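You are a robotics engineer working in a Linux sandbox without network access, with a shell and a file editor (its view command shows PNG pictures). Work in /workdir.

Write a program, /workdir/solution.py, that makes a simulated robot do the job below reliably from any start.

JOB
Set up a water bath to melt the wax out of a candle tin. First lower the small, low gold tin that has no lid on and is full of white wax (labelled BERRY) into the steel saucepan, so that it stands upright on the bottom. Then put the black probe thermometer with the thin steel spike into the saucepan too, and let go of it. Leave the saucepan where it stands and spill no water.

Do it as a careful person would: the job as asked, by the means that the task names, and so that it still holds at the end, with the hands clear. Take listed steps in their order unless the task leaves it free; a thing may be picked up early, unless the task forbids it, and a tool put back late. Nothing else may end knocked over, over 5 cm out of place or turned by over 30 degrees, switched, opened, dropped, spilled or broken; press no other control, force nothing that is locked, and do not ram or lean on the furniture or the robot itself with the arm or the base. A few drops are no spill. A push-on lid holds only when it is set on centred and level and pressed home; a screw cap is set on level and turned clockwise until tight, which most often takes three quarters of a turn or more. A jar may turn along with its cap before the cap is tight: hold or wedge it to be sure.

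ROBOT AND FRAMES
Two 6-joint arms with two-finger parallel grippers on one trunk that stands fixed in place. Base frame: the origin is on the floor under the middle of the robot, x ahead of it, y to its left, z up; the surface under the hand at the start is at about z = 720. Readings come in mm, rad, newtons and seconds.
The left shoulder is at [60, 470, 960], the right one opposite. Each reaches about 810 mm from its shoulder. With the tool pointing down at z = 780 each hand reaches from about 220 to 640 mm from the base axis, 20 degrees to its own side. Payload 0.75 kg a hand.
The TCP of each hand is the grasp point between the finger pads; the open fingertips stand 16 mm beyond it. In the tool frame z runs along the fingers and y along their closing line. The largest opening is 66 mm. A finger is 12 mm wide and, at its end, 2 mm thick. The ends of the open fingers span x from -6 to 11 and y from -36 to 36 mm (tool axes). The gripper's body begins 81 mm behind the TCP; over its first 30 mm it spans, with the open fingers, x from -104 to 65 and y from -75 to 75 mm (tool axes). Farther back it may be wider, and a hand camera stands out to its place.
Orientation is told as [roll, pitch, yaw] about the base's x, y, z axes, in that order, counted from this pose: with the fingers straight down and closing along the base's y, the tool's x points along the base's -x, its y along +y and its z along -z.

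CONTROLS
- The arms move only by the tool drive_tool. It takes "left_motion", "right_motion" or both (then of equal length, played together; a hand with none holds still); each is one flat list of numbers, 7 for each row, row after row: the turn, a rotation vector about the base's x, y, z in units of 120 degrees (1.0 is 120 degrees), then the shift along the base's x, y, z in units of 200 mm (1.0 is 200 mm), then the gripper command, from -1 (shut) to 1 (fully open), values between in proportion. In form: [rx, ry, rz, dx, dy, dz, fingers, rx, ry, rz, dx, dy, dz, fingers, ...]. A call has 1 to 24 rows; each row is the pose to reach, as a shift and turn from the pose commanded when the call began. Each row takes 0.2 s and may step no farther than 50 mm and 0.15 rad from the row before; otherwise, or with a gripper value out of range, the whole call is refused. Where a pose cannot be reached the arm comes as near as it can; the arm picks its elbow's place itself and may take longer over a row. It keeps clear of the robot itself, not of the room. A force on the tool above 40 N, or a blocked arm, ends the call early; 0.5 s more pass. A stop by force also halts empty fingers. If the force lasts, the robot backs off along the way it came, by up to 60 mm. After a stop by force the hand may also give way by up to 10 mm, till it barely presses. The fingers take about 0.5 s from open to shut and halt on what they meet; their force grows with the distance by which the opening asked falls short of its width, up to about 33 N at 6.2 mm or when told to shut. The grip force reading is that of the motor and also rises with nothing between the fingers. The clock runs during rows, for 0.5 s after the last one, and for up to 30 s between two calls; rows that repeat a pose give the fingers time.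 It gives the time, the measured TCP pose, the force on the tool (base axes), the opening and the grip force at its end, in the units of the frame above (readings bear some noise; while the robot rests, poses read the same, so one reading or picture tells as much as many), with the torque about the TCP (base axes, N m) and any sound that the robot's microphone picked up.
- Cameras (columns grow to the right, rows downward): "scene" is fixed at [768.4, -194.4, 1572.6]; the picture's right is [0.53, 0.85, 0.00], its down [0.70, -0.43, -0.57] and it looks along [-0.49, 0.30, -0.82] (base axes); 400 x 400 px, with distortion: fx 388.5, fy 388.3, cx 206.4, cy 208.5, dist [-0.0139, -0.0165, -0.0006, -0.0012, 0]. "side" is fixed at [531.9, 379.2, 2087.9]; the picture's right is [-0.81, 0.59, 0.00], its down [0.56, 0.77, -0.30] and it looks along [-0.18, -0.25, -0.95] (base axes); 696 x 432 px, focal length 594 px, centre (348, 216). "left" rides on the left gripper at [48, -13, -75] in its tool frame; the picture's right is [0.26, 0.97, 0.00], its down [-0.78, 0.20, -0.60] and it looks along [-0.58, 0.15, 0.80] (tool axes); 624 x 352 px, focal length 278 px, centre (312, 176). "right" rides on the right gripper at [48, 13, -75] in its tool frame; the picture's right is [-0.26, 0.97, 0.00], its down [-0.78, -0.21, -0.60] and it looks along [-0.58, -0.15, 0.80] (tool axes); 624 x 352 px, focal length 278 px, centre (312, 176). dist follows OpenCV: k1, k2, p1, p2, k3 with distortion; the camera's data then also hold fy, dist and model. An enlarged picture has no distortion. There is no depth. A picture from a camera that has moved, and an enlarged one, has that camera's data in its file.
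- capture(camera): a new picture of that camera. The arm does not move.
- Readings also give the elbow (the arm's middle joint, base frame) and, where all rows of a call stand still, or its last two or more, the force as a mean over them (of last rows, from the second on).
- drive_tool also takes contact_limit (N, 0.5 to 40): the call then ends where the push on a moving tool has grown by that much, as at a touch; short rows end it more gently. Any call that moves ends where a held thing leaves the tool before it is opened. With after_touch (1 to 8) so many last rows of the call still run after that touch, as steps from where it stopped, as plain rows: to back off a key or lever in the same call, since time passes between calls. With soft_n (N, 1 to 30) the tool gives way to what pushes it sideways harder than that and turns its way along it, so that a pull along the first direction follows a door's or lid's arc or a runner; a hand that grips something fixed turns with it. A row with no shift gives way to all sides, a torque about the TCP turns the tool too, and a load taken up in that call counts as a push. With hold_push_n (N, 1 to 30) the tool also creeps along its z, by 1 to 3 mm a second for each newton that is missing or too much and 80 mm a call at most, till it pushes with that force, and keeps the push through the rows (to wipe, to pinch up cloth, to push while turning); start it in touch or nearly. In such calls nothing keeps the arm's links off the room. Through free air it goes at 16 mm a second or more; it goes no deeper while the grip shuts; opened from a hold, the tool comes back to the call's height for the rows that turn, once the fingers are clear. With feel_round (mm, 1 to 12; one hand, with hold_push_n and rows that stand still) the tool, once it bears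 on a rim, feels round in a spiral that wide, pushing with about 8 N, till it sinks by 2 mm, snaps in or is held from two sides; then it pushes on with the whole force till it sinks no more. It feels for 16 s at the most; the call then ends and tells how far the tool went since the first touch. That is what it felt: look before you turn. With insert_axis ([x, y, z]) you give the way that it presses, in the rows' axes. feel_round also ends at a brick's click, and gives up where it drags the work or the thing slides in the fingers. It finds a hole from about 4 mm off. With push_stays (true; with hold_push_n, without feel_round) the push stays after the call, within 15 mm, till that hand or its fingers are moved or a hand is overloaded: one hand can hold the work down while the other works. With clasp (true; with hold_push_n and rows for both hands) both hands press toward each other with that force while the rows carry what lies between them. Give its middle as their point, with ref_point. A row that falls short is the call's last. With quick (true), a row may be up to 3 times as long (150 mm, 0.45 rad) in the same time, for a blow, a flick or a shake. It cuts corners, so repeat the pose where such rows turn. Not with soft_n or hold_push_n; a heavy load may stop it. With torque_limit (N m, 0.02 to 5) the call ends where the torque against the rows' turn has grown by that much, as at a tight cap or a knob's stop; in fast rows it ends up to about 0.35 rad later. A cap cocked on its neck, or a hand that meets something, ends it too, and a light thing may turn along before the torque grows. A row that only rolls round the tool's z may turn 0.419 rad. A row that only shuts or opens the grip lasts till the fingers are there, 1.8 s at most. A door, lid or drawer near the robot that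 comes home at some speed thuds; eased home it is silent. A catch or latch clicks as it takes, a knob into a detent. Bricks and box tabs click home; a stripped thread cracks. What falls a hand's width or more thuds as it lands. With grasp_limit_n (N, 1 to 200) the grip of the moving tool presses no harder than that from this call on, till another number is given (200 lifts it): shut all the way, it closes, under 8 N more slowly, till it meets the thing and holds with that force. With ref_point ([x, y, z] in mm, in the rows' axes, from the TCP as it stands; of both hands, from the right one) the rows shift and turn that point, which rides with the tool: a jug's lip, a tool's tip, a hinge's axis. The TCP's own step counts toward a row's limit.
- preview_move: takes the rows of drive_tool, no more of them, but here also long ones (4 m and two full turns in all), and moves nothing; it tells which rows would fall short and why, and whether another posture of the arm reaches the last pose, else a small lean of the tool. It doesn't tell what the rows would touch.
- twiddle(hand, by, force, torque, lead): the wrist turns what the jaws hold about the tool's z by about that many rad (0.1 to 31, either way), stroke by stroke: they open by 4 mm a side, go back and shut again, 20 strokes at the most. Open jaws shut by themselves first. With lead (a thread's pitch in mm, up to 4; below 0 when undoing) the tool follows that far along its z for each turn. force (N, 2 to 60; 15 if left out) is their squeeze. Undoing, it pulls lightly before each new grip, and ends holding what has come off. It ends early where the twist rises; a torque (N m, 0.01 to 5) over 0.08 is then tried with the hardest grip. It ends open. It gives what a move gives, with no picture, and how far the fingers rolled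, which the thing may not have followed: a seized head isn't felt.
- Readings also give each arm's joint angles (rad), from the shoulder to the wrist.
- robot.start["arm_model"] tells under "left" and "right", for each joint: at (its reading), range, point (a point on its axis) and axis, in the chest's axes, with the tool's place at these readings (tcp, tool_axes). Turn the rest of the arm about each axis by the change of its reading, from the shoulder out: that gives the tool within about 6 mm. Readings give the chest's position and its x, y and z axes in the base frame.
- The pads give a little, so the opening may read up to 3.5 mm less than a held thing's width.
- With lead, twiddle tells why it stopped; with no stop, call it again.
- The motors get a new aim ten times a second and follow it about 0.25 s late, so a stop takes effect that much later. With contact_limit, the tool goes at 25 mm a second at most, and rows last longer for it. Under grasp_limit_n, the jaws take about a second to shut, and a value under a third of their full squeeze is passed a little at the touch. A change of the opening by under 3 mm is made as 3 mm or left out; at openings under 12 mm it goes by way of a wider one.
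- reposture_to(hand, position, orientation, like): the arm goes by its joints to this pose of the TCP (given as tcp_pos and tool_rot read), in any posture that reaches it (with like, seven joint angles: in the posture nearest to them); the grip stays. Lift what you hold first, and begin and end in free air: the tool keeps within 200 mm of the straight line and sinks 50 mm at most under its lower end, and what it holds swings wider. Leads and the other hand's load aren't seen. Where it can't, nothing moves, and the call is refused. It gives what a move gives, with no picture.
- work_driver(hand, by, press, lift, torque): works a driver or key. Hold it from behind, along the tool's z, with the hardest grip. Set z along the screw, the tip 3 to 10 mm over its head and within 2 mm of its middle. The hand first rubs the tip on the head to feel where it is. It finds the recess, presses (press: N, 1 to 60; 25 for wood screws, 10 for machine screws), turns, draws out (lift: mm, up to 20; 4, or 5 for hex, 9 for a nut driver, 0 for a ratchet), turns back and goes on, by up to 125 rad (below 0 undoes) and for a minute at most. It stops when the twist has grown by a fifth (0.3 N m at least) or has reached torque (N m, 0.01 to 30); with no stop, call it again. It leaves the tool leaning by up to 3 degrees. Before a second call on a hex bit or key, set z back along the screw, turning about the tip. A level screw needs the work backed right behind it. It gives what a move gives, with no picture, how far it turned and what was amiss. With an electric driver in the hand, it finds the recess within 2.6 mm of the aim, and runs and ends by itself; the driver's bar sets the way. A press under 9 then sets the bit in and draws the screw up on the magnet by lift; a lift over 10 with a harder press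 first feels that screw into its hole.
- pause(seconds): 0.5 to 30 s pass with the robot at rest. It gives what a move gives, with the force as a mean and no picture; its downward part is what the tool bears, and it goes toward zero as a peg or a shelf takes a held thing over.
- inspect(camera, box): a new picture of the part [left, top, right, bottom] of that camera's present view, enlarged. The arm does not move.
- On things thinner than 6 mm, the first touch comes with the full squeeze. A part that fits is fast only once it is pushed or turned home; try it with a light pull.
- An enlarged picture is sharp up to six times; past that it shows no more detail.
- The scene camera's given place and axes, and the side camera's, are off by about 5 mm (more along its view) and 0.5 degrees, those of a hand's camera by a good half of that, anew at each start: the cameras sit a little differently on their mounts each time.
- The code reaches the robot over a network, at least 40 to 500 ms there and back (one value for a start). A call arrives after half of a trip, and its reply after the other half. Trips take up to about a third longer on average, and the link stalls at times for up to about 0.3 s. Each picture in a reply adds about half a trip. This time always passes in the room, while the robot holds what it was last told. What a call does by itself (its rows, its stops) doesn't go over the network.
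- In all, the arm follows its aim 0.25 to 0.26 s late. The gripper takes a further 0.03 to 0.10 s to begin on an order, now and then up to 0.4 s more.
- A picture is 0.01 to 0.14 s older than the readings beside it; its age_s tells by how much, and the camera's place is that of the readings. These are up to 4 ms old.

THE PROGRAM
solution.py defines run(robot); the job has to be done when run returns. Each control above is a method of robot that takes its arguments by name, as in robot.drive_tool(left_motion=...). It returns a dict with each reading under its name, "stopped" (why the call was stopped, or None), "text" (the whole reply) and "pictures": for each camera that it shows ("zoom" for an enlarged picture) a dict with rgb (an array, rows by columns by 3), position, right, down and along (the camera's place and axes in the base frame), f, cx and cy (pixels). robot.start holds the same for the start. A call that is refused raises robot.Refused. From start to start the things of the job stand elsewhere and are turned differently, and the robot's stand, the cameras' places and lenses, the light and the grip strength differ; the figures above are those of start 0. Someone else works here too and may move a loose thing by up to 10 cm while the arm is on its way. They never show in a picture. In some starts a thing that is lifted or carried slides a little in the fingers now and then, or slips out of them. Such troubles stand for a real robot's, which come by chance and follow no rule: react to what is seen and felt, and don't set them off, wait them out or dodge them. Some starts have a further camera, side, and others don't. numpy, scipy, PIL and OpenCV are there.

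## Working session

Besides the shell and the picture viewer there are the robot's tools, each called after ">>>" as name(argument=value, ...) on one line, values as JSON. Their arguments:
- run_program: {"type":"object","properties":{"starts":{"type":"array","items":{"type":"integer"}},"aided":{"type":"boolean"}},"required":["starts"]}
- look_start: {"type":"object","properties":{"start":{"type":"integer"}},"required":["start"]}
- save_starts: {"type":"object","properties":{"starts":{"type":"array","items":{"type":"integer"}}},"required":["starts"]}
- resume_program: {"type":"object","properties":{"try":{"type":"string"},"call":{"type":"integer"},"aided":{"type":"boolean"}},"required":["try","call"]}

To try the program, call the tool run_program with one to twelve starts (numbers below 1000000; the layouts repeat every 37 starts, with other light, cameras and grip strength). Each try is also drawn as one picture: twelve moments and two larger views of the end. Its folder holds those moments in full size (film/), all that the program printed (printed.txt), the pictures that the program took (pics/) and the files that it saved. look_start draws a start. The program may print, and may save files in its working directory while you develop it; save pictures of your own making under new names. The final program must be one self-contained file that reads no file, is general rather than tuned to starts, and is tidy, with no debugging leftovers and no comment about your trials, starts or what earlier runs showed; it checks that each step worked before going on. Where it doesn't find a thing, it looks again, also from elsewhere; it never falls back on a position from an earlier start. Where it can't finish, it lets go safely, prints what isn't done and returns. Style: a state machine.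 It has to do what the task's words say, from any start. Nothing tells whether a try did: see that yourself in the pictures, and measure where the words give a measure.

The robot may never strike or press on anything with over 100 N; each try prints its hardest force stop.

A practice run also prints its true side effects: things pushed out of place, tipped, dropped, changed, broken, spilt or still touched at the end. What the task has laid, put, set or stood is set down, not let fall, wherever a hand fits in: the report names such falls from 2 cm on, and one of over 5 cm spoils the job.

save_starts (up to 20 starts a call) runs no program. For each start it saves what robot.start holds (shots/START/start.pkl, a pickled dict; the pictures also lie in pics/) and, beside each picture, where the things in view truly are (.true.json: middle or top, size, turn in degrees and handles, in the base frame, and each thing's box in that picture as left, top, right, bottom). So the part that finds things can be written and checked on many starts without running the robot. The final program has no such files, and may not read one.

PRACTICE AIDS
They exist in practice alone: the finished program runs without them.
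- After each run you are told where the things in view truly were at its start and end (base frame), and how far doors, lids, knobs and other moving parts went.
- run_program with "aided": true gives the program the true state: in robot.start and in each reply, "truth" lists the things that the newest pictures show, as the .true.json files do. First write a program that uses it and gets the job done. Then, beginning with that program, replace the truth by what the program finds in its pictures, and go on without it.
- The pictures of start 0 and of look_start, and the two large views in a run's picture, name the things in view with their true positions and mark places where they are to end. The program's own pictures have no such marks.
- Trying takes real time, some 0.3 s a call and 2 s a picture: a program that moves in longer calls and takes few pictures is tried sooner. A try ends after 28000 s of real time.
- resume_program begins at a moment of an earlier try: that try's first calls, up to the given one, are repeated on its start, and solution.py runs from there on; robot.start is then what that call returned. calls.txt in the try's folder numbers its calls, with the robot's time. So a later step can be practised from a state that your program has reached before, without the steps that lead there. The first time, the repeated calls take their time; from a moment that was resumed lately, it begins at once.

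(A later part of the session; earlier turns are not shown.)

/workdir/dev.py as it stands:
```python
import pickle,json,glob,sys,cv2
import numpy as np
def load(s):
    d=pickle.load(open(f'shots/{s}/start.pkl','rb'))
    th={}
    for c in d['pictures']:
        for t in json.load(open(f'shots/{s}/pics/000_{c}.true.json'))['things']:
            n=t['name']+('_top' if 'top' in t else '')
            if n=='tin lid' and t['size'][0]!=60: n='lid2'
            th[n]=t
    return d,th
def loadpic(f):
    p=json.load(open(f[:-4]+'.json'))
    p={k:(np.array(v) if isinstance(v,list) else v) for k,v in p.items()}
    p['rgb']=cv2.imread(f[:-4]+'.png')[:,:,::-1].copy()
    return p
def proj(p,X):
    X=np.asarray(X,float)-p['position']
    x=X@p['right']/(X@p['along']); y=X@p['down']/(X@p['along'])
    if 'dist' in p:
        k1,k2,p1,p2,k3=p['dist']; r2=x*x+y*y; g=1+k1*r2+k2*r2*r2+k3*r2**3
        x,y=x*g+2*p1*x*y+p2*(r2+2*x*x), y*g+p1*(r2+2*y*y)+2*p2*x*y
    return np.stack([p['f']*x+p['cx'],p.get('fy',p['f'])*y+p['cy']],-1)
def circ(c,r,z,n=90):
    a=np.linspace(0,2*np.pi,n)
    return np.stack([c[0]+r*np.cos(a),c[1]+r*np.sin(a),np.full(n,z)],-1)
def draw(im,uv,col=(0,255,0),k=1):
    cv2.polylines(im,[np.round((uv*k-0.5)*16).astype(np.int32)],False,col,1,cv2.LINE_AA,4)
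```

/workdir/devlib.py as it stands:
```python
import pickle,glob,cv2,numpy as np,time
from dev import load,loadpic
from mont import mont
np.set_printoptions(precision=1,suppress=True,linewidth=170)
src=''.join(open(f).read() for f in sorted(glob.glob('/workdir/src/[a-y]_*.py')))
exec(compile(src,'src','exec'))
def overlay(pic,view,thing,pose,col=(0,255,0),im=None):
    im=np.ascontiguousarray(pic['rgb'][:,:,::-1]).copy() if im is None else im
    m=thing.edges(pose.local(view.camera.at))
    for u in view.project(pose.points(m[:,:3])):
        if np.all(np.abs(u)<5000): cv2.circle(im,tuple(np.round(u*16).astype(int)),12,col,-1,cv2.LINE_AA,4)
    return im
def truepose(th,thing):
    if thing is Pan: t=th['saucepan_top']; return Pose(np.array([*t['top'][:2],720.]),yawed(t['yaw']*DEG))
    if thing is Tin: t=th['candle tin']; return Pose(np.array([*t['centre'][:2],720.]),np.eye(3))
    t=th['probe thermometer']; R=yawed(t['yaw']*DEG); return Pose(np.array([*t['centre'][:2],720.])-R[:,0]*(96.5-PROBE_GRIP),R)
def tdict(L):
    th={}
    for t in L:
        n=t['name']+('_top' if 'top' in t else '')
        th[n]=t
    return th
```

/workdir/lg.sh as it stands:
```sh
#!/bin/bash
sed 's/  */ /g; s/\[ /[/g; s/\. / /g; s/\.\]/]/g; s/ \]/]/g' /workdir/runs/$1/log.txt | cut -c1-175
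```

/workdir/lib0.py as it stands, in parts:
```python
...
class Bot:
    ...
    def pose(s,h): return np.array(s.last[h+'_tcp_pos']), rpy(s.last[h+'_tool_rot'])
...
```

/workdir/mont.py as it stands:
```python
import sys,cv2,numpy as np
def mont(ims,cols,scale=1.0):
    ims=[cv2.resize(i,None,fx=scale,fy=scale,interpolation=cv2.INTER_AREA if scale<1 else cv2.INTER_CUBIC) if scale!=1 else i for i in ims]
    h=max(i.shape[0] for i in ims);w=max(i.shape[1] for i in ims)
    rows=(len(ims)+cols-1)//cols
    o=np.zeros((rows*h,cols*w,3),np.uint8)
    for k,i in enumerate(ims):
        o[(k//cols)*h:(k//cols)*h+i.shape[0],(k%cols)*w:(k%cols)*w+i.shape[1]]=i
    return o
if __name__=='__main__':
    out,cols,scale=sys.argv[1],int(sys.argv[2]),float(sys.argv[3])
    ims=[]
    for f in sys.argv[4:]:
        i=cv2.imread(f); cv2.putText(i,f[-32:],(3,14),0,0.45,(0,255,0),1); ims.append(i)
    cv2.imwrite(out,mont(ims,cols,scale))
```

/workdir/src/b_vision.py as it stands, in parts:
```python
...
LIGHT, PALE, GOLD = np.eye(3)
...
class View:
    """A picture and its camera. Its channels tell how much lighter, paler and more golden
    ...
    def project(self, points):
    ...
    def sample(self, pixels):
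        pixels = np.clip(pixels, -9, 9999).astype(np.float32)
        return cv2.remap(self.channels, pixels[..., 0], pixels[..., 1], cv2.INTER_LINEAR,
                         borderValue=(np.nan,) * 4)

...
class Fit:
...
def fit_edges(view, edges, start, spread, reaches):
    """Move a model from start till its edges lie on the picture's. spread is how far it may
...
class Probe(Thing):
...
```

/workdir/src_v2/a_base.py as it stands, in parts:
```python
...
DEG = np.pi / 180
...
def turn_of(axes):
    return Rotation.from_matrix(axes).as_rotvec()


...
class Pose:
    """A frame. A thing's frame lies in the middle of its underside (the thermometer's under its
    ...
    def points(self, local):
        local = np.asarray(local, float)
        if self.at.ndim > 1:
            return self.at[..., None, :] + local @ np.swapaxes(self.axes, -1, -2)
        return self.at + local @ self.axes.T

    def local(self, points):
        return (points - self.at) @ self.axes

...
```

```bash
cd /workdir && cat > u15.py <<'EOF'
from devlib import *
import devlib,sys
opt=sys.argv[1]
devlib.SPK=eval(opt)
rows=[]
for d in sorted(glob.glob('runs/00[678]_start*')):
    D=pickle.load(open(d+'/views.pkl','rb'))
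    for c in D['calls']:
        if not c[1].startswith('Probe'): continue
        pic,at,ax,hid=D['views'][c[0]-1]; v=View(pic,Pose(at,ax),hid); p=Pose(*c[4])
        fits=[fit_edges(v,Probe.edges,Pose(*s),c[3],Probe.reaches) for s in c[2]]
        g=max(fits,key=Fit.merit)
        e=p.local(g.pose.points([0,0,8.5]))-[0,0,8.5]; ang=turn_of(p.axes.T@g.pose.axes)/DEG
        flip=[f.support for f in fits if f.pose.axes[:,0]@p.axes[:,0]<0]
        dist=np.linalg.norm(p.at-v.camera.at)
        rows.append((d[5:],c[0],c[1],c[5],dist,g.support,g.seen,e,ang,max(flip,default=0),len(c[2])))
pickle.dump(rows,open('v/u15_%s.pkl'%sys.argv[2],'wb'))
for kind,sel in (('fixed',lambda r:r[4]>400),('hand',lambda r:r[4]<400 and r[2]=='Probe'),('aloft',lambda r:r[2]=='ProbeAloft')):
    R=[r for r in rows if sel(r) and r[3]]
    s=np.array([r[5] for r in R]); E=np.array([r[7] for r in R]); A=np.array([r[8] for r in R])
    print(kind,len(R),'support pct',np.percentile(s*100,[0,5,25,50,75]),'flip max',max(r[9] for r in R),'\n  err mean',E.mean(0),'sd',E.std(0),'max',abs(E).max(0),'ang',A.mean(0),A.std(0),abs(A).max(0))
    print('  rejected before:',[(r[0],r[1],round(r[5],2),round(r[6],2)) for r in rows if sel(r) and not r[3]])
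EOF
(python3 u15.py "0.7*PALE+0.3*LIGHT" a > v/a.txt &  python3 u15.py "0.7*PALE-0.3*LIGHT" b > v/b.txt; wait); cat v/a.txt v/b.txt
```

```text
fixed 19 support pct [71.  71.9 76.3 79.  80.5] flip max 0.49 
  err mean [-0.1  0.  -0. ] sd [0.4 0.1 0. ] max [0.7 0.3 0.1] ang [-1.5  0.  -0. ] [3.6 0.1 0.1] [9.4 0.1 0.3]
  rejected before: [('007_start1', 6, np.float64(0.18), np.float64(1.0)), ('007_start1', 7, np.float64(0.24), np.float64(0.86)), ('008_start11', 54, np.float64(0.65), np.float64(1.0)), ('008_start11', 55, np.float64(0.15), np.float64(0.95)), ('008_start11', 56, np.float64(0.29), np.float64(0.91)), ('008_start11', 57, np.float64(0.17), np.float64(1.0)), ('008_start11', 59, np.float64(0.12), np.float64(0.86)), ('008_start11', 60, np.float64(0.31), np.float64(1.0)), ('008_start11', 61, np.float64(0.36), np.float64(0.74)), ('008_start11', 62, np.float64(0.14), np.float64(1.0)), ('008_start11', 63, np.float64(0.26), np.float64(1.0)), ('008_start11', 63, np.float64(0.27), np.float64(1.0)), ('008_start11', 63, np.float64(0.32), np.float64(1.0)), ('008_start11', 65, np.float64(0.26), np.float64(1.0)), ('008_start11', 66, np.float64(0.18), np.float64(1.0)), ('008_start11', 66, np.float64(0.24), np.float64(1.0)), ('008_start11', 66, np.float64(0.1), np.float64(1.0)), ('008_start11', 68, np.float64(0.27), np.float64(1.0)), ('008_start11', 69, np.float64(0.31), np.float64(1.0)), ('008_start11', 70, np.float64(0.09), np.float64(1.0)), ('008_start11', 75, np.float64(0.66), np.float64(1.0)), ('008_start11', 76, np.float64(0.15), np.float64(0.95)), ('008_start11', 77, np.float64(0.27), np.float64(0.91)), ('008_start11', 78, np.float64(0.18), np.float64(1.0)), ('008_start11', 80, np.float64(0.08), np.float64(1.0)), ('008_start11', 81, np.float64(0.28), np.float64(1.0)), ('008_start11',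 82, np.float64(0.34), np.float64(0.74)), ('008_start11', 83, np.float64(0.15), np.float64(1.0)), ('008_start11', 84, np.float64(0.26), np.float64(1.0)), ('008_start11', 84, np.float64(0.28), np.float64(1.0)), ('008_start11', 86, np.float64(0.31), np.float64(1.0)), ('008_start11', 87, np.float64(0.19), np.float64(0.97)), ('008_start11', 87, np.float64(0.26), np.float64(0.96)), ('008_start11', 87, np.float64(0.08), np.float64(1.0)), ('008_start11', 89, np.float64(0.33), np.float64(0.93)), ('008_start11', 90, np.float64(0.29), np.float64(1.0)), ('008_start11', 91, np.float64(0.11), np.float64(0.9)), ('008_start11', 96, np.float64(0.68), np.float64(1.0)), ('008_start11', 97, np.float64(0.15), np.float64(0.93)), ('008_start11', 98, np.float64(0.3), np.float64(0.91)), ('008_start11', 99, np.float64(0.23), np.float64(0.87)), ('008_start11', 101, np.float64(0.08), np.float64(1.0)), ('008_start11', 102, np.float64(0.31), np.float64(1.0)), ('008_start11', 103, np.float64(0.35), np.float64(0.74)), ('008_start11', 104, np.float64(0.14), np.float64(1.0)), ('008_start12', 6, np.float64(0.29), np.float64(0.88)), ('008_start8', 44, np.float64(0.16), np.float64(1.0)), ('008_start8', 45, np.float64(0.18), np.float64(0.9)), ('008_start8', 46, np.float64(0.28), np.float64(0.8)), ('008_start8', 47, np.float64(0.28), np.float64(0.78)), ('008_start8', 49, np.float64(0.14), np.float64(1.0)), ('008_start8', 50, np.float64(0.24), np.float64(0.85)), ('008_start8', 51, np.float64(0.15), np.float64(1.0)), ('008_start8', 52, np.float64(0.35), np.float64(0.51)), ('008_start8', 53, np.float64(0.32), np.float64(0.57)), ('008_start8', 53, np.float64(0.27), np.float64(0.93)), ('008_start8', 54, np.float64(0.31), np.float64(1.0)), ('008_start8', 55, np.float64(0.3), np.float64(1.0)), ('008_start8', 55, np.float64(0.23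), np.float64(0.96)), ('008_start8', 55, np.float64(0.29), np.float64(1.0)), ('008_start8', 60, np.float64(0.16), np.float64(1.0)), ('008_start8', 61, np.float64(0.18), np.float64(0.9)), ('008_start8', 62, np.float64(0.29), np.float64(0.8)), ('008_start8', 63, np.float64(0.29), np.float64(0.77)), ('008_start8', 65, np.float64(0.17), np.float64(1.0)), ('008_start8', 66, np.float64(0.2), np.float64(1.0)), ('008_start8', 67, np.float64(0.15), np.float64(1.0)), ('008_start8', 68, np.float64(0.35), np.float64(0.51)), ('008_start8', 69, np.float64(0.32), np.float64(0.56)), ('008_start8', 69, np.float64(0.29), np.float64(0.95)), ('008_start8', 70, np.float64(0.35), np.float64(1.0)), ('008_start8', 71, np.float64(0.26), np.float64(1.0)), ('008_start8', 71, np.float64(0.21), np.float64(1.0)), ('008_start8', 71, np.float64(0.28), np.float64(1.0)), ('008_start8', 76, np.float64(0.17), np.float64(1.0)), ('008_start8', 77, np.float64(0.21), np.float64(0.9)), ('008_start8', 78, np.float64(0.29), np.float64(0.79)), ('008_start8', 79, np.float64(0.29), np.float64(0.77)), ('008_start8', 81, np.float64(0.15), np.float64(1.0)), ('008_start8', 82, np.float64(0.21), np.float64(1.0)), ('008_start8', 83, np.float64(0.14), np.float64(1.0)), ('008_start8', 84, np.float64(0.35), np.float64(0.51))]
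hand 177 support pct [61.  77.1 83.2 86.3 89.3] flip max 1.0 
  err mean [ 0.3 -0.1 -0.9] sd [1.5 0.8 1.6] max [14.   7.6 10.5] ang [-0.7  0.2  2. ] [ 4.4  0.6 18.9] [ 13.    2.4 179.1]
  rejected before: [('006_start0', 31, np.float64(0.45), np.float64(0.78)), ('007_start1', 37, np.float64(0.07), np.float64(1.0)), ('007_start1', 47, np.float64(0.15), np.float64(0.95)), ('007_start2', 29, np.float64(0.12), np.float64(1.0)), ('007_start3', 30, np.float64(0.72), np.float64(0.95)), ('007_start3', 40, np.float64(0.81), np.float64(1.0)), ('007_start4', 39, np.float64(0.13), np.float64(1.0)), ('007_start4', 58, np.float64(0.2), np.float64(1.0)), ('007_start5', 31, np.float64(0.15), np.float64(0.89)), ('007_start5', 42, np.float64(0.2), np.float64(0.97)), ('007_start5', 50, np.float64(0.15), np.float64(1.0)), ('007_start6', 29, np.float64(0.56), np.float64(1.0)), ('007_start6', 39, np.float64(0.14), np.float64(0.95)), ('008_start10', 25, np.float64(0.15), np.float64(0.96)), ('008_start11', 36, np.float64(0.65), np.float64(1.0)), ('008_start11', 44, np.float64(0.13), np.float64(0.97)), ('008_start11', 64, np.float64(0.24), np.float64(0.7)), ('008_start11', 64, np.float64(0.29), np.float64(1.0)), ('008_start11', 64, np.float64(0.15), np.float64(1.0)), ('008_start11', 65, np.float64(0.29), np.float64(1.0)), ('008_start11', 65, np.float64(0.33), np.float64(0.48)), ('008_start11', 67, np.float64(0.24), np.float64(1.0)), ('008_start11', 67, np.float64(0.28), np.float64(1.0)), ('008_start11', 67, np.float64(0.06), np.float64(1.0)), ('008_start11', 68, np.float64(0.39), np.float64(0.57)), ('008_start11', 68, np.float64(0.11), np.float64(0.8)), ('008_start11', 69, np.float64(0.27), np.float64(1.0)), ('008_start11', 69, np.float64(0.21), np.float64(1.0)), ('008_start11', 70, np.float64(0.18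), np.float64(0.74)), ('008_start11', 70, np.float64(0.51), np.float64(0.31)), ('008_start11', 84, np.float64(0.23), np.float64(1.0)), ('008_start11', 85, np.float64(0.23), np.float64(0.73)), ('008_start11', 85, np.float64(0.24), np.float64(1.0)), ('008_start11', 85, np.float64(0.12), np.float64(0.93)), ('008_start11', 86, np.float64(0.32), np.float64(0.93)), ('008_start11', 86, np.float64(0.27), np.float64(0.56)), ('008_start11', 88, np.float64(0.26), np.float64(1.0)), ('008_start11', 88, np.float64(0.17), np.float64(1.0)), ('008_start11', 88, np.float64(0.27), np.float64(1.0)), ('008_start11', 89, np.float64(0.38), np.float64(0.61)), ('008_start11', 89, np.float64(0.06), np.float64(0.9)), ('008_start11', 90, np.float64(0.28), np.float64(1.0)), ('008_start11', 90, np.float64(0.18), np.float64(1.0)), ('008_start11', 91, np.float64(0.29), np.float64(0.34)), ('008_start11', 91, np.float64(0.09), np.float64(1.0)), ('008_start12', 46, np.float64(0.12), np.float64(0.96)), ('008_start12', 46, np.float64(0.16), np.float64(0.96)), ('008_start12', 54, np.float64(0.14), np.float64(1.0)), ('008_start13', 58, np.float64(0.81), np.float64(1.0)), ('008_start14', 25, np.float64(0.84), np.float64(0.96)), ('008_start15', 27, np.float64(0.26), np.float64(1.0)), ('008_start15', 35, np.float64(0.1), np.float64(0.98)), ('008_start7', 29, np.float64(0.32), np.float64(0.99)), ('008_start7', 37, np.float64(0.11), np.float64(0.98)), ('008_start8', 25, np.float64(0.87), np.float64(0.94)), ('008_start8', 53, np.float64(0.16), np.float64(0.93)), ('008_start8', 54, np.float64(0.17), np.float64(1.0)), ('008_start8', 54, np.float64(0.26), np.float64(1.0)), ('008_start8', 56, np.float64(0.21), np.float64(0.79)), ('008_start8', 69, np.float64(0.21), np.float64(0.77)), ('008_start8', 70, np.float64(0.16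), np.float64(1.0)), ('008_start8', 70, np.float64(0.26), np.float64(1.0)), ('008_start8', 72, np.float64(0.16), np.float64(0.93)), ('008_start9', 33, np.float64(0.64), np.float64(1.0))]
aloft 98 support pct [47.5 54.5 77.5 89.9 95.1] flip max 0 
  err mean [ 0.7 -0.  -0.7] sd [0.9 0.6 1.2] max [5.  3.3 6.6] ang [-0.1 -1.   0. ] [5.4 1.3 0.5] [34.7  6.2  3.6]
  rejected before: [('007_start1', 53, np.float64(0.62), np.float64(0.7)), ('007_start1', 56, np.float64(0.16), np.float64(0.84)), ('007_start2', 45, np.float64(0.58), np.float64(0.77)), ('007_start2', 48, np.float64(0.54), np.float64(0.89)), ('007_start3', 49, np.float64(0.44), np.float64(0.82)), ('007_start4', 64, np.float64(0.6), np.float64(0.78)), ('007_start4', 67, np.float64(0.44), np.float64(0.71)), ('007_start5', 59, np.float64(0.36), np.float64(0.71)), ('007_start6', 48, np.float64(0.44), np.float64(0.7)), ('008_start11', 50, np.float64(0.16), np.float64(1.0)), ('008_start11', 51, np.float64(0.04), np.float64(0.97)), ('008_start11', 52, np.float64(0.13), np.float64(1.0)), ('008_start11', 71, np.float64(0.08), np.float64(1.0)), ('008_start11', 72, np.float64(0.1), np.float64(0.96)), ('008_start11', 73, np.float64(0.17), np.float64(1.0)), ('008_start11', 92, np.float64(0.1), np.float64(0.94)), ('008_start11', 93, np.float64(0.14), np.float64(1.0)), ('008_start11', 94, np.float64(0.14), np.float64(1.0)), ('008_start16', 30, np.float64(0.28), np.float64(0.75)), ('008_start8', 40, np.float64(0.53), np.float64(1.0)), ('008_start8', 41, np.float64(0.51), np.float64(0.67)), ('008_start8', 42, np.float64(0.57), np.float64(1.0))]
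fixed 19 support pct [56.  63.4 72.9 76.9 79. ] flip max 0.49 
  err mean [-0.1 -0.  -0. ] sd [0.4 0.3 0.1] max [0.8 1.3 0.2] ang [-1.4 -0.   0.1] [3.9 0.1 0.2] [9.6 0.1 0.8]
  rejected before: [('007_start1', 6, np.float64(0.19), np.float64(1.0)), ('007_start1', 7, np.float64(0.24), np.float64(0.86)), ('008_start11', 54, np.float64(0.64), np.float64(1.0)), ('008_start11', 55, np.float64(0.15), np.float64(0.95)), ('008_start11', 56, np.float64(0.19), np.float64(0.93)), ('008_start11', 57, np.float64(0.22), np.float64(0.82)), ('008_start11', 59, np.float64(0.09), np.float64(1.0)), ('008_start11', 60, np.float64(0.25), np.float64(1.0)), ('008_start11', 61, np.float64(0.34), np.float64(0.74)), ('008_start11', 62, np.float64(0.14), np.float64(1.0)), ('008_start11', 63, np.float64(0.31), np.float64(1.0)), ('008_start11', 63, np.float64(0.22), np.float64(1.0)), ('008_start11', 63, np.float64(0.33), np.float64(1.0)), ('008_start11', 65, np.float64(0.36), np.float64(1.0)), ('008_start11', 66, np.float64(0.16), np.float64(1.0)), ('008_start11', 66, np.float64(0.22), np.float64(1.0)), ('008_start11', 66, np.float64(0.09), np.float64(1.0)), ('008_start11', 68, np.float64(0.3), np.float64(0.95)), ('008_start11', 69, np.float64(0.3), np.float64(1.0)), ('008_start11', 70, np.float64(0.09), np.float64(1.0)), ('008_start11', 75, np.float64(0.66), np.float64(1.0)), ('008_start11', 76, np.float64(0.15), np.float64(0.95)), ('008_start11', 77, np.float64(0.2), np.float64(0.93)), ('008_start11', 78, np.float64(0.16), np.float64(1.0)), ('008_start11', 80, np.float64(0.07), np.float64(1.0)), ('008_start11', 81, np.float64(0.26), np.float64(1.0)), ('008_start11', 82, np.float64(0.31), np.float64(0.73)), ('008_start11', 83, np.float64(0.14), np.float64(1.0)), ('008_start11', 84, np.float64(0.32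), np.float64(1.0)), ('008_start11', 84, np.float64(0.35), np.float64(1.0)), ('008_start11', 86, np.float64(0.31), np.float64(1.0)), ('008_start11', 87, np.float64(0.17), np.float64(0.97)), ('008_start11', 87, np.float64(0.23), np.float64(0.96)), ('008_start11', 87, np.float64(0.08), np.float64(1.0)), ('008_start11', 89, np.float64(0.31), np.float64(0.93)), ('008_start11', 90, np.float64(0.26), np.float64(1.0)), ('008_start11', 91, np.float64(0.11), np.float64(0.86)), ('008_start11', 96, np.float64(0.65), np.float64(1.0)), ('008_start11', 97, np.float64(0.15), np.float64(0.95)), ('008_start11', 98, np.float64(0.21), np.float64(0.93)), ('008_start11', 99, np.float64(0.14), np.float64(1.0)), ('008_start11', 101, np.float64(0.09), np.float64(0.98)), ('008_start11', 102, np.float64(0.26), np.float64(1.0)), ('008_start11', 103, np.float64(0.34), np.float64(0.74)), ('008_start11', 104, np.float64(0.14), np.float64(1.0)), ('008_start12', 6, np.float64(0.3), np.float64(0.88)), ('008_start8', 44, np.float64(0.18), np.float64(1.0)), ('008_start8', 45, np.float64(0.26), np.float64(0.76)), ('008_start8', 46, np.float64(0.28), np.float64(0.79)), ('008_start8', 47, np.float64(0.28), np.float64(0.78)), ('008_start8', 49, np.float64(0.15), np.float64(1.0)), ('008_start8', 50, np.float64(0.29), np.float64(0.85)), ('008_start8', 51, np.float64(0.14), np.float64(1.0)), ('008_start8', 52, np.float64(0.35), np.float64(0.51)), ('008_start8', 53, np.float64(0.53), np.float64(0.36)), ('008_start8', 53, np.float64(0.27), np.float64(0.94)), ('008_start8', 54, np.float64(0.31), np.float64(1.0)), ('008_start8', 55, np.float64(0.37), np.float64(1.0)), ('008_start8', 55, np.float64(0.22), np.float64(1.0)), ('008_start8', 55, np.float64(0.21), np.float64(1.0)), ('008_start8', 60, np.float64(0.16), np.float64(1.0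)), ('008_start8', 61, np.float64(0.18), np.float64(0.93)), ('008_start8', 62, np.float64(0.3), np.float64(0.8)), ('008_start8', 63, np.float64(0.29), np.float64(0.77)), ('008_start8', 65, np.float64(0.16), np.float64(1.0)), ('008_start8', 66, np.float64(0.27), np.float64(0.85)), ('008_start8', 67, np.float64(0.14), np.float64(1.0)), ('008_start8', 68, np.float64(0.35), np.float64(0.51)), ('008_start8', 69, np.float64(0.52), np.float64(0.43)), ('008_start8', 69, np.float64(0.27), np.float64(0.93)), ('008_start8', 70, np.float64(0.3), np.float64(1.0)), ('008_start8', 71, np.float64(0.35), np.float64(1.0)), ('008_start8', 71, np.float64(0.27), np.float64(0.74)), ('008_start8', 71, np.float64(0.24), np.float64(1.0)), ('008_start8', 76, np.float64(0.14), np.float64(1.0)), ('008_start8', 77, np.float64(0.22), np.float64(0.91)), ('008_start8', 78, np.float64(0.29), np.float64(0.79)), ('008_start8', 79, np.float64(0.29), np.float64(0.77)), ('008_start8', 81, np.float64(0.15), np.float64(1.0)), ('008_start8', 82, np.float64(0.28), np.float64(0.85)), ('008_start8', 83, np.float64(0.15), np.float64(1.0)), ('008_start8', 84, np.float64(0.35), np.float64(0.51))]
hand 177 support pct [59.  68.1 76.5 83.3 87.4] flip max 1.0 
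  err mean [-0.2 -0.1 -0.8] sd [3.8 0.9 1.7] max [34.5  7.6 12. ] ang [-0.8  0.1  2.1] [ 4.5  0.8 26.9] [ 15.2   6.4 179.7]
  rejected before: [('006_start0', 31, np.float64(0.43), np.float64(0.78)), ('007_start1', 37, np.float64(0.07), np.float64(1.0)), ('007_start1', 47, np.float64(0.15), np.float64(0.95)), ('007_start2', 29, np.float64(0.12), np.float64(1.0)), ('007_start3', 30, np.float64(0.71), np.float64(0.95)), ('007_start3', 40, np.float64(0.78), np.float64(1.0)), ('007_start4', 39, np.float64(0.13), np.float64(1.0)), ('007_start4', 58, np.float64(0.17), np.float64(1.0)), ('007_start5', 31, np.float64(0.22), np.float64(0.8)), ('007_start5', 42, np.float64(0.18), np.float64(0.95)), ('007_start5', 50, np.float64(0.15), np.float64(1.0)), ('007_start6', 29, np.float64(0.55), np.float64(1.0)), ('007_start6', 39, np.float64(0.14), np.float64(0.95)), ('008_start10', 25, np.float64(0.16), np.float64(0.94)), ('008_start11', 36, np.float64(0.65), np.float64(1.0)), ('008_start11', 44, np.float64(0.13), np.float64(0.97)), ('008_start11', 64, np.float64(0.24), np.float64(0.7)), ('008_start11', 64, np.float64(0.28), np.float64(0.99)), ('008_start11', 64, np.float64(0.11), np.float64(1.0)), ('008_start11', 65, np.float64(0.3), np.float64(1.0)), ('008_start11', 65, np.float64(0.26), np.float64(0.59)), ('008_start11', 67, np.float64(0.33), np.float64(1.0)), ('008_start11', 67, np.float64(0.32), np.float64(1.0)), ('008_start11', 67, np.float64(0.06), np.float64(0.98)), ('008_start11', 68, np.float64(0.34), np.float64(0.65)), ('008_start11', 68, np.float64(0.06), np.float64(0.92)), ('008_start11', 69, np.float64(0.24), np.float64(1.0)), ('008_start11', 69, np.float64(0.23), np.float64(1.0)), ('008_start11', 70, np.float64(0.18), np.float64(0.74)), ('008_start11', 70, np.float64(0.51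), np.float64(0.31)), ('008_start11', 84, np.float64(0.22), np.float64(1.0)), ('008_start11', 85, np.float64(0.23), np.float64(0.73)), ('008_start11', 85, np.float64(0.25), np.float64(1.0)), ('008_start11', 85, np.float64(0.08), np.float64(1.0)), ('008_start11', 86, np.float64(0.3), np.float64(0.93)), ('008_start11', 86, np.float64(0.24), np.float64(0.59)), ('008_start11', 88, np.float64(0.32), np.float64(1.0)), ('008_start11', 88, np.float64(0.14), np.float64(1.0)), ('008_start11', 88, np.float64(0.29), np.float64(1.0)), ('008_start11', 89, np.float64(0.37), np.float64(0.63)), ('008_start11', 89, np.float64(0.06), np.float64(0.92)), ('008_start11', 90, np.float64(0.2), np.float64(1.0)), ('008_start11', 90, np.float64(0.23), np.float64(1.0)), ('008_start11', 91, np.float64(0.3), np.float64(0.33)), ('008_start11', 91, np.float64(0.13), np.float64(0.72)), ('008_start12', 46, np.float64(0.12), np.float64(0.96)), ('008_start12', 46, np.float64(0.16), np.float64(0.96)), ('008_start12', 54, np.float64(0.14), np.float64(1.0)), ('008_start13', 58, np.float64(0.74), np.float64(1.0)), ('008_start14', 25, np.float64(0.66), np.float64(0.95)), ('008_start15', 27, np.float64(0.26), np.float64(1.0)), ('008_start15', 35, np.float64(0.1), np.float64(0.98)), ('008_start7', 29, np.float64(0.24), np.float64(0.98)), ('008_start7', 37, np.float64(0.11), np.float64(0.98)), ('008_start8', 25, np.float64(0.75), np.float64(0.94)), ('008_start8', 53, np.float64(0.17), np.float64(0.91)), ('008_start8', 54, np.float64(0.16), np.float64(1.0)), ('008_start8', 54, np.float64(0.22), np.float64(1.0)), ('008_start8', 56, np.float64(0.17), np.float64(0.93)), ('008_start8', 69, np.float64(0.21), np.float64(0.78)), ('008_start8', 70, np.float64(0.18), np.float64(1.0)), ('008_start8', 70, np.float64(0.2), np.float64(1.0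)), ('008_start8', 72, np.float64(0.18), np.float64(0.91)), ('008_start9', 33, np.float64(0.64), np.float64(1.0))]
aloft 98 support pct [49.8 52.  59.4 86.2 94. ] flip max 0 
  err mean [ 0.7 -0.  -0.7] sd [1.  0.7 1.2] max [5.  3.5 6.6] ang [-0.2 -1.  -0. ] [5.3 1.4 0.7] [31.3  6.2  2.1]
  rejected before: [('007_start1', 53, np.float64(0.71), np.float64(0.71)), ('007_start1', 56, np.float64(0.67), np.float64(0.85)), ('007_start2', 45, np.float64(0.65), np.float64(0.79)), ('007_start2', 48, np.float64(0.64), np.float64(0.9)), ('007_start3', 49, np.float64(0.54), np.float64(0.82)), ('007_start4', 64, np.float64(0.59), np.float64(0.78)), ('007_start4', 67, np.float64(0.61), np.float64(0.71)), ('007_start5', 59, np.float64(0.41), np.float64(0.71)), ('007_start6', 48, np.float64(0.62), np.float64(0.69)), ('008_start11', 50, np.float64(0.19), np.float64(1.0)), ('008_start11', 51, np.float64(0.04), np.float64(1.0)), ('008_start11', 52, np.float64(0.12), np.float64(1.0)), ('008_start11', 71, np.float64(0.09), np.float64(0.95)), ('008_start11', 72, np.float64(0.11), np.float64(0.94)), ('008_start11', 73, np.float64(0.15), np.float64(1.0)), ('008_start11', 92, np.float64(0.11), np.float64(0.93)), ('008_start11', 93, np.float64(0.12), np.float64(0.99)), ('008_start11', 94, np.float64(0.17), np.float64(1.0)), ('008_start16', 30, np.float64(0.27), np.float64(0.77)), ('008_start8', 40, np.float64(0.67), np.float64(1.0)), ('008_start8', 41, np.float64(0.44), np.float64(0.66)), ('008_start8', 42, np.float64(0.62), np.float64(1.0))]
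```

```bash
cd /workdir && cat > u16.py <<'EOF'
from devlib import *
for o,kinds in (('a',('Probe',)),('b',('ProbeAloft',))):
    rows=pickle.load(open('v/u15_%s.pkl'%o,'rb'))
    for r in rows:
        if r[2] in kinds and r[3] and r[4]<400 and (np.abs(r[7]).max()>3.5 or abs(r[8][2])>2 or r[9]>0.6 or r[5]<0.55 or abs(r[8][0])>15):
            print(o,r[0],r[1],'dist %.0f sup %.2f seen %.2f flip %.2f n %d'%(r[4],r[5],r[6],r[9],r[10]),r[7],r[8])
EOF
python3 u16.py
```

```text
a 007_start1 37 dist 223 sup 0.81 seen 1.00 flip 0.62 n 10 [ 0.6 -0.1 -3. ] [3.  0.1 0. ]
a 007_start1 47 dist 209 sup 0.81 seen 0.95 flip 0.66 n 10 [ 1.2  0.1 -2.3] [-3.8 -0.1 -0.1]
a 007_start2 29 dist 223 sup 0.83 seen 1.00 flip 0.67 n 10 [ 0.6 -0.3 -2.5] [ 2.2 -0.  -0. ]
a 007_start3 30 dist 218 sup 0.83 seen 0.94 flip 0.69 n 10 [ 0.8 -0.2 -1.9] [ 0.9 -0.   0. ]
a 007_start3 40 dist 222 sup 0.84 seen 1.00 flip 0.67 n 10 [-0.1  0.  -0.8] [-6.8  0.  -0. ]
a 007_start4 39 dist 226 sup 0.79 seen 0.99 flip 0.64 n 10 [-0.7 -0.1 -0.3] [1.6 0.  0. ]
a 007_start4 49 dist 164 sup 0.84 seen 0.73 flip 0.00 n 1 [ 2.1 -0.1 -4. ] [-2.   1.9  0. ]
a 007_start4 57 dist 174 sup 0.85 seen 0.73 flip 0.00 n 1 [ 2.2 -0.7 -4.6] [-0.3  0.   0.1]
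a 007_start4 58 dist 225 sup 0.79 seen 0.99 flip 0.62 n 10 [ 0.2  0.  -0.2] [-0.4 -0.  -0.1]
a 007_start5 29 dist 218 sup 0.66 seen 0.98 flip 0.00 n 1 [ -2.9  -1.  -10.5] [-2.5  0.   0.2]
a 007_start5 29 dist 209 sup 0.88 seen 0.93 flip 0.71 n 10 [ 1.1 -0.3 -2.8] [0.  0.  0.1]
a 007_start5 42 dist 229 sup 0.85 seen 1.00 flip 0.62 n 10 [-0.3  0.   0.6] [-6.6 -0.  -0. ]
a 007_start6 29 dist 226 sup 0.87 seen 1.00 flip 0.66 n 10 [ 0.3 -0.2 -1.1] [0. 0. 0.]
a 007_start6 39 dist 214 sup 0.87 seen 1.00 flip 0.71 n 10 [ 0.2  0.1 -0.7] [-8.9 -0.2 -0. ]
a 008_start10 25 dist 218 sup 0.85 seen 0.93 flip 0.77 n 10 [ 0.6  0.  -1.1] [ 3.3 -0.   0. ]
a 008_start10 33 dist 221 sup 0.84 seen 1.00 flip 0.64 n 10 [ 0.2  0.1 -0.3] [-6.  0. -0.]
a 008_start11 36 dist 215 sup 0.84 seen 0.93 flip 0.69 n 10 [ 1.  -0.5 -3.6] [1.1 0.  0.1]
a 008_start11 37 dist 167 sup 0.82 seen 0.74 flip 0.00 n 1 [ 1.6 -0.5 -4. ] [ 1.3  2.  -0.2]
a 008_start11 44 dist 219 sup 0.78 seen 1.00 flip 0.67 n 10 [ 1.4 -0.1 -0.6] [ 4.3 -0.  -0.1]
a 008_start11 45 dist 159 sup 0.86 seen 0.76 flip 0.76 n 10 [ 0.6  0.1 -1.7] [-0.9  0.8  0. ]
a 008_start11 47 dist 103 sup 0.77 seen 0.90 flip 0.81 n 10 [ 0.8  0.3 -1.1] [-4.   0.  -0.2]
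a 008_start12 46 dist 220 sup 0.86 seen 0.75 flip 0.69 n 10 [ 0.2  0.4 -1.5] [-3.6 -0.1 -0. ]
a 008_start12 54 dist 219 sup 0.83 seen 0.99 flip 0.64 n 10 [ 0.2 -0.  -1.2] [-4.4 -0.1 -0. ]
a 008_start13 58 dist 216 sup 0.81 seen 1.00 flip 0.72 n 10 [ 0.1 -0.  -0. ] [ 0.9 -0.  -0. ]
a 008_start13 60 dist 132 sup 0.78 seen 0.72 flip 0.82 n 10 [-0.5  0.  -0.1] [-1. -0. -0.]
a 008_start14 25 dist 225 sup 0.83 seen 0.96 flip 0.75 n 10 [ 0.6 -0.2 -1.6] [2.7 0.  0. ]
a 008_start14 33 dist 223 sup 0.84 seen 1.00 flip 0.62 n 10 [-0.3  0.  -0.3] [-2.2 -0.  -0. ]
a 008_start15 27 dist 221 sup 0.81 seen 1.00 flip 0.61 n 10 [-2.3  0.2  2.7] [ 3.1 -0.   0. ]
a 008_start15 29 dist 129 sup 0.86 seen 0.80 flip 0.80 n 10 [ 0.4 -0.1 -0.8] [ 4.8 -0.4  0.1]
a 008_start15 30 dist 103 sup 0.87 seen 0.83 flip 0.80 n 10 [ 0.2 -0.2 -0.6] [ 5.3 -0.   0.1]
a 008_start15 35 dist 217 sup 0.93 seen 1.00 flip 0.74 n 10 [ 0.2  0.  -0.2] [-4.9  0.   0. ]
a 008_start16 25 dist 213 sup 0.84 seen 0.94 flip 0.68 n 10 [ 0.5 -0.   0. ] [4.5 0.  0. ]
a 008_start16 26 dist 162 sup 0.81 seen 0.72 flip 0.73 n 10 [ 0.1 -0.   0. ] [ 4.2 -0.3  0. ]
a 008_start7 29 dist 213 sup 0.84 seen 0.86 flip 0.68 n 10 [ 1.  -0.3 -2.3] [-0.5 -0.   0. ]
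a 008_start7 37 dist 216 sup 0.83 seen 0.96 flip 0.67 n 10 [ 1.2 -0.1 -2.7] [-5.5 -0.1 -0. ]
a 008_start8 25 dist 222 sup 0.88 seen 0.94 flip 0.76 n 10 [ 0.5 -0.2 -1.4] [ 2.3 -0.   0.1]
a 008_start8 28 dist 108 sup 0.83 seen 0.89 flip 0.83 n 10 [ 0.1 -0.  -0.1] [ 6.2 -0.1  0. ]
a 008_start8 56 dist 250 sup 1.00 seen 0.04 flip 1.00 n 10 [-10.9  -7.5   7. ] [ -0.3  -0.4 179.1]
a 008_start8 72 dist 254 sup 1.00 seen 0.04 flip 1.00 n 10 [-14.   -7.6   7.4] [ -0.4  -0.5 179. ]
a 008_start9 33 dist 225 sup 0.85 seen 1.00 flip 0.66 n 10 [-0.6 -0.1 -0.1] [5.8 0.1 0. ]
a 008_start9 41 dist 223 sup 0.86 seen 0.91 flip 0.00 n 1 [-2.7  0.1  4.2] [-4.3  0.2  0.1]
a 008_start9 41 dist 216 sup 0.87 seen 0.91 flip 0.78 n 10 [ 0.8 -0.  -2.1] [-5.4 -0.  -0. ]
b 007_start4 63 dist 104 sup 0.52 seen 0.79 flip 0.00 n 1 [ 1.9  0.8 -1.3] [-3.  -1.4  0.7]
b 007_start5 55 dist 108 sup 0.54 seen 0.79 flip 0.00 n 1 [ 1.2  0.4 -0.9] [-3.1 -1.5 -0.1]
b 008_start10 38 dist 106 sup 0.54 seen 0.78 flip 0.00 n 1 [ 0.6 -0.4 -0.6] [-2.4 -0.9 -1.3]
b 008_start10 40 dist 210 sup 0.51 seen 1.00 flip 0.00 n 8 [ 2.7 -0.1 -3.8] [ 5.5 -1.8 -0.7]
b 008_start11 48 dist 110 sup 0.75 seen 0.80 flip 0.00 n 1 [-0.5  0.7 -6.6] [-0.6  6.2  0.3]
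b 008_start12 61 dist 208 sup 0.57 seen 0.95 flip 0.00 n 8 [ 4.8  2.4 -6.1] [ 5.2 -2.5  1.1]
b 008_start13 62 dist 101 sup 0.52 seen 0.63 flip 0.00 n 1 [ 0.2  0.3 -0.2] [ 0.6 -1.1  0.3]
b 008_start13 63 dist 101 sup 0.61 seen 0.62 flip 0.00 n 1 [ 1.7 -1.1 -1.7] [-1.1  1.  -2.1]
b 008_start13 65 dist 210 sup 0.57 seen 1.00 flip 0.00 n 8 [ 1.6 -3.2 -3. ] [-31.3  -0.4  -1.8]
b 008_start14 40 dist 207 sup 0.53 seen 0.96 flip 0.00 n 8 [ 2.8  1.6 -1. ] [13.2 -2.   1.6]
b 008_start16 29 dist 102 sup 0.53 seen 0.76 flip 0.00 n 1 [ 0.5 -0.6 -0.4] [ 2.5 -0.5 -1.3]
b 008_start16 31 dist 98 sup 0.72 seen 0.77 flip 0.00 n 1 [ 5.  -0.5 -3.1] [ 3.2  3.2 -0.7]
b 008_start16 40 dist 208 sup 0.52 seen 1.00 flip 0.00 n 8 [ 2.8 -0.1 -2.9] [-8.2  0.2 -0.7]
b 008_start7 43 dist 101 sup 0.50 seen 0.60 flip 0.00 n 1 [ 1.7 -0.2 -1.6] [-2.  -2.3 -0.8]
b 008_start7 44 dist 205 sup 0.57 seen 0.94 flip 0.00 n 8 [ 3.6 -3.5 -2.3] [-9.6 -1.7 -2.1]
b 008_start8 38 dist 113 sup 0.52 seen 0.64 flip 0.00 n 1 [-0.7  1.1  1. ] [-3.2 -1.6  1.3]
b 008_start9 48 dist 207 sup 0.52 seen 0.95 flip 0.00 n 8 [-2.1  0.5  2.6] [9.  1.7 0.1]
```

```bash
cd /workdir && ./lg.sh 008_start14 | tail -42 | cut -c1-150; python3 slides.py 008 | tail -20 | cut -c1-200
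```

```text
 fit o035 therm ok sup 0.99 seen 0.87 [305.4 -48.8 716.7] d [0.2 -0.9 0.8] n [0.3 0.5] yaw -19
 l t131 cmd [2.2 -2.4 -22.5] [0.2 0.1 -0.2] got [-0.2 2.1 -25.7] [0.8 0.2 -0.2] at [304.4 -42.9 741.8] F [-8 17 6] op 49.9 
 l t132 cmd [2.6 -4.8 0.8] [-0.6 -0.1 -0] got [2.6 -6.8 1.1] [-0.7 -0.4 0] at [307 -49.7 742.9] F [-9 20 5] op 49.9 
 l t133 cmd [-0 -0 -3] [0 0 0] got [0 0.5 -3.3] [0.2 0.1 -0.1] at [307 -49.2 739.6] F [-9 19 5] op 49.9 
 l t134 cmd [-0 -0 -2.5] [0 0 0] got [-0.1 0.2 -2.2] [0.1 -0 0] at [306.9 -49 737.4] F [-8 17 6] op 49.9 
 fit o036 therm ok sup 0.95 seen 0.92 [305.7 -48.7 717.2] d [0.1 0 0.4] n [0.2 0.5] yaw -19
== grasp t134 left thermometer cost 2.8 src [305.7 -48.6 717.2] hold [1.7 0.9 20.4] [-5 -7 -0.3] place [453.9 16.8 787] 75 skew [-4.8 -0.3 -0]
 l t136 cmd [0 0 0] [0 0 0] got [0.4 -1.5 -0.2] [-0.5 -0.1 0] at [307.3 -50.5 737.2] F [1 -1 5] op 20.2 
 l t137 cmd [0 0 35] [0 0 0] got [-2.4 5.8 9.6] [1.8 0.8 -0] at [304.9 -44.7 746.8] F [9 -21 -9] op 20.2 
 l t138 cmd [2.4 -5.8 25.4] [-1.8 -0.8 -0.1] got [1.8 -4.1 21.6] [-1.1 -0.3 0.1] at [306.7 -48.8 768.4] F [0 -1 -9] op 20.2 
 fit o037 therm ok sup 1.00 seen 0.93 [303.5 -48.7 748.9] d [-0.7 -0 0.3] n [2.4 -0.5] yaw -20
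== bring t138 left thermometer cost 2.8 src [305.7 -48.6 717.2] hold [2.2 0.8 19.7] [-4.1 -9.2 0.6] place [453.9 16.8 787] 75 skew [-4.8 -0.3 -0]
 l t139 cmd [0 0 116.6] [0 0 0] got [2.4 -6.6 116.4] [-0.1 -0.1 0.2] at [309.1 -55.4 884.8] F [1 -2 -9] op 20.2 
 l t143 cmd [147 83.6 20.3] [-19 23 92.9] got [147 80.3 47.6] [-13.8 22.8 93.2] at [456.1 24.9 932.4] F [-17 18 -4] op 20.2 
 l t144 cmd [0 3.3 -27.3] [-2.7 2.7 -0.4] got [0.2 2.3 -21.5] [-3 2.7 0.3] at [456.3 27.2 910.9] F [1 -2 5] op 20.2 
 fit o038 therm ok sup 0.94 seen 0.91 [454.4 15.6 895.2] d [0.2 -0.1 0.3] n [6.3 27.8] yaw 76
 fit o038 sauce ok sup 0.97 seen 0.36 [442.3 69.9 715.9] d [-9.4 -0.6 -3.3] n [1.3 -0.5] yaw 170
== set_down t144 left thermometer cost 2.8 src [305.7 -48.6 717.2] hold [2.3 0.8 19.4] [-3.4 -9.4 0.5] place [446.5 15.5 783.7] 75 skew [-4.8 -0.3 -0]
 l t147 cmd [-7.6 -0.3 -101.4] [0.6 0.5 -1.1] got [-7.5 2.3 -101.7] [0.2 0.6 -0.9] at [448.8 29.5 809.2] F [2 -1 5] op 20.2 
 l t148 cmd [-0 -2.4 0.9] [0.3 -0.1 -0.2] got [-0.8 0.2 -3.2] [0.3 0 -0.2] at [448 29.7 806] F [-16 16 3] op 20.2 
 l t148 cmd [0.7 -3.6 1.3] [0 -0.2 -0] got [1.3 -2.8 1.3] [0 -0 -0.2] at [449.3 26.9 807.3] F [-16 17 1] op 20.2 
 fit o039 therm ok sup 0.71 seen 0.91 [446.4 15.8 791.4] d [-0.6 0.3 -0.1] n [9.2 26.5] yaw 75
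 l t150 cmd [-0 -0 -3] [0 0 0] got [-0.2 0 -2.9] [0.4 -0.1 0.1] at [449.1 26.9 804.4] F [-12 13 4] op 20.2 
 l t150 cmd [-0 -0 -3] [0 0 0] got [0.5 -0.6 -1.2] [-0.1 -0.2 0.1] at [449.6 26.3 803.2] F [-6 6 4] op 20.2 
 l t151 cmd [-0 -0 -3] [0 0 0] got [-0.6 -0.6 -3.7] [-0 -0 -0.1] at [449 25.7 799.5] F [-6 7 4] op 20.2 
 l t152 cmd [-0 -0 -3] [0 0 0] got [0.6 -0.4 -1] [-0 -0.1 -0.1] at [449.6 25.3 798.5] F [-7 8 7] op 20.2 
 l t153 cmd [-0 -0 -3] [0 0 0] got [0.5 -0.3 -0.2] [-0.1 -0.2 0.1] at [450.1 25 798.3] F [-9 10 8] op 20.2 
 l t154 cmd [-0 -0 -3] [0 0 0] got [0.6 -0.5 -1] [-0.2 -0.1 0] at [450.7 24.5 797.3] F [-3 6 10] op 20.2 
 l t154 cmd [0 0 2.3] [0 0 0] got [0.1 -0.1 0] [-0.1 -0.1 0.1] at [450.8 24.4 797.3] F [-5 8 8] op 20.2 
== release t154 left thermometer cost 2.8 src [305.7 -48.6 717.2] hold [2.3 0.7 19.5] [-5.2 -9.2 0.3] place [446.5 15.5 783.7] 75 skew [-4.8 -0.3 -0]
 l t156 cmd [0 0 0] [0 0 0] got [-1.8 0.3 -5.4] [0.4 0.7 -0.1] at [449 24.7 791.9] F [-14 15 3] op 36.2 
 l t157 cmd [2.3 23.7 65.8] [0.1 0.1 0] got [0.4 23.5 42.2] [1.1 1.3 -0.1] at [449.4 48.2 834.1] F [16 -16 -6] op 36.2 
 l t158 cmd [1.9 0.2 23.6] [-1.1 -1.3 -0] got [1.9 1.5 22] [-0.8 -0.9 -0.1] at [451.3 49.7 856.1] F [11 -11 -7] op 36.2 
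== check_pan t158 left thermometer cost 2.8 src [305.7 -48.6 717.2] hold [2.3 0.7 19.5] [-5.2 -9.2 0.3] place [446.5 15.5 783.7] 75 skew [-4.8 -0.3 -0
 l t160 cmd [0 0 28.9] [0 0 0] got [-0.4 0.4 26.9] [0.2 0.2 -0.3] at [450.9 50.1 883] F [1 -1 -8] op 65.9 
 l t161 cmd [-47.7 -20.7 21.5] [13 -12.4 -13] got [-45.4 -21 23.5] [12 -12.5 -13.6] at [405.5 29.1 906.5] F [1 -1 -8] op 65.9 
 fit o040 sauce ok sup 0.86 seen 0.76 [447.4 68.3 717.3] d [3.1 -0.9 1.4] n [0.8 -0.6] yaw 170
 fit o040 candl ok sup 0.95 seen 1.00 [426.7 80.8 722] d [-1 0.9 -1.5] n [1.4 -0.8] yaw 0
 fit o040 therm ok sup 0.69 seen 1.00 [452.7 14.7 788.5] d [-1.4 -1.2 4.9] n [1 30.6] yaw 73
== finish t161 left [] cost 2.8 src [305.7 -48.6 717.2] hold [2.3 0.7 19.5] [-5.2 -9.2 0.3] place [446.5 15.5 783.7] 75 skew [-4.5 -1.2 -0]
 l t165 cmd [-105.8 441 123.6] [12.8 10.1 -59.9] got [-102.1 434.4 146.1] [6.9 2.9 -60.8] at [303.4 463.5 1052.6] F [4 -1 -6] op 65.9 
 l t166 cmd [-3.7 6.6 -22.5] [3.2 -2.6 -0.2] got [-3 9 -17.7] [3 -2.7 -0.3] at [300.4 472.5 1034.9] F [12 1 5] op 65.9 
   lt t183: op20.3@184 g:. b:o046 ok 0.87 [-0.1  0.4 -2.2] s:.
008_start10 4 carries
008_start11 5 carries
   rc t17: op56.7@19 g:. b:o013 ok 1.00 [-0.4 -0.1 -6.7] s:.
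   rt t161: op20.0@163 g:o040 ok 1.00 [0.3 1.8 1.3] b:. s:.
   lt t203: op20.0@205 op21.2@206 op19.3@208 g:o048 ok 0.46 [ 4.5 -2.3 -5.7] op0.0@212 LOSTt212
008_start12 6 carries
   lc t71: op56.8@73 op58.0@75 g:o024 NO 0.20 [ 0.9 -2.5 -6.9] op0.0@77 LOSTt77
   lc t98: op56.8@100 g:. op0.0@106 LOSTt106
008_start13 5 carries
   rc t24: op57.1@26 g:o013 ok 1.00 [ 2.2  0.9 -0.3] b:. PUT_BACKt33
   rc t67: op57.1@69 g:. b:. PUT_BACKt76
   rc t112: op57.1@114 op14.2@118 LOSTt118
   rc t149: op56.9@151 g:. b:o055 ok 0.94 [-0.3 -0.1 -3.1] s:.
008_start14 4 carries
   rt t96: op20.2@98 g:o029 ok 0.91 [ 0.1 -1.5  1.7] b:. s:.
008_start15 4 carries
   rt t122: op20.0@124 g:o031 ok 0.86 [ 1.2 -2.1  1.2] b:. s:.
008_start16 4 carries
   rt t114: op20.2@117 g:. b:o030 NO 0.10 [ 1.4 -0.1 -1.8] s:o031 ok 0.54 [-4.2  1.   2.1]
```

```bash
cd /workdir && cat > u17.py <<'EOF'
from devlib import *
import devlib
F=[];big=[]
for d in sorted(glob.glob('runs/00[678]_start*')):
    D=pickle.load(open(d+'/views.pkl','rb'))
    for name,sh,tu,r0,r1,st in D['moves']:
        fz=r1[name+'_force'][2]
        if len(sh)==1 and abs(sh[-1][0])+abs(sh[-1][1])<1e-9: continue
        F.append(fz)
        if fz>9: big.append((d[5:],int(fz),int(sh[-1][2]),int(r1[name+'_tcp_pos'][2]),int(r1[name+'_opening'])))
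print(np.percentile(F,[0,5,50,75,90,99])); print(big)
# face cue
def cue(v,p):
    B=Probe.REAR+[[[20.6,0,9],[58,0,9]]]; P=Probe.REAR+[[[s,0,8.5] for s in (33,39,45)]]; K=Probe.REAR+[[[s,0,8] for s in (5,8,72,75)]]
    f=lambda X:v.sample(v.project(p.points(X)))[0]
    return np.nanmax(-f(B)@GOLD), np.nanmean(f(P)@LIGHT)-np.nanmedian(f(K)@LIGHT)
R=[]
for d in sorted(glob.glob('runs/00[678]_start*')):
    D=pickle.load(open(d+'/views.pkl','rb'))
    for c in D['calls']:
        if not c[1].startswith('Probe'): continue
        down=(d[5:],c[0]) in (('008_start8',40),('008_start8',41),('008_start8',42),('008_start11',54))
        if not(c[3] and (c[5] or down)): continue
        pic,at,ax,hid=D['views'][c[0]-1]; v=View(pic,Pose(at,ax),hid); p=Pose(*c[4])
        if down: p=max([fit_edges(v,Probe.edges,Pose(*s),c[3],Probe.reaches) for s in c[2]],key=Fit.merit).pose; print('down',np.array(cue(v,p))*100)
        elif np.linalg.norm(p.at-at)<180: R.append(cue(v,p))
print(np.nanpercentile(np.array(R)*100,[0,2,10,50,90],axis=0).T)
EOF
python3 u17.py 2>&1 | grep -v Warn | cut -c1-1200
```

```text
Traceback (most recent call last):
  File "/workdir/u17.py", line 6, in <module>
    for name,sh,tu,r0,r1,st in D['moves']:
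                               ~^^^^^^^^^
KeyError: 'moves'
```

```bash
cd /workdir && sed -i "s/D\['moves'\]/D.get('moves',[])/" u17.py && python3 u17.py 2>&1 | grep -v -e Warn -e return | cut -c1-1200
```

```text
[-11.   -9.6   1.5   4.7   5.7   7.2]
[('007_start3', 14, 0, 736, 33), ('008_start15', 22, -36, 757, 66), ('008_start9', 26, -36, 768, 66), ('008_start9', 24, -38, 767, 66)]
down [  8.9 -23.4]
down [ 6.4 -9. ]
down [ 6.7 34.3]
down [  6.8 -17.4]
[[  6.5  33.2  37.   40.4  43.5]
 [-86.2 -70.4 -22.1  14.4  46.2]]
```

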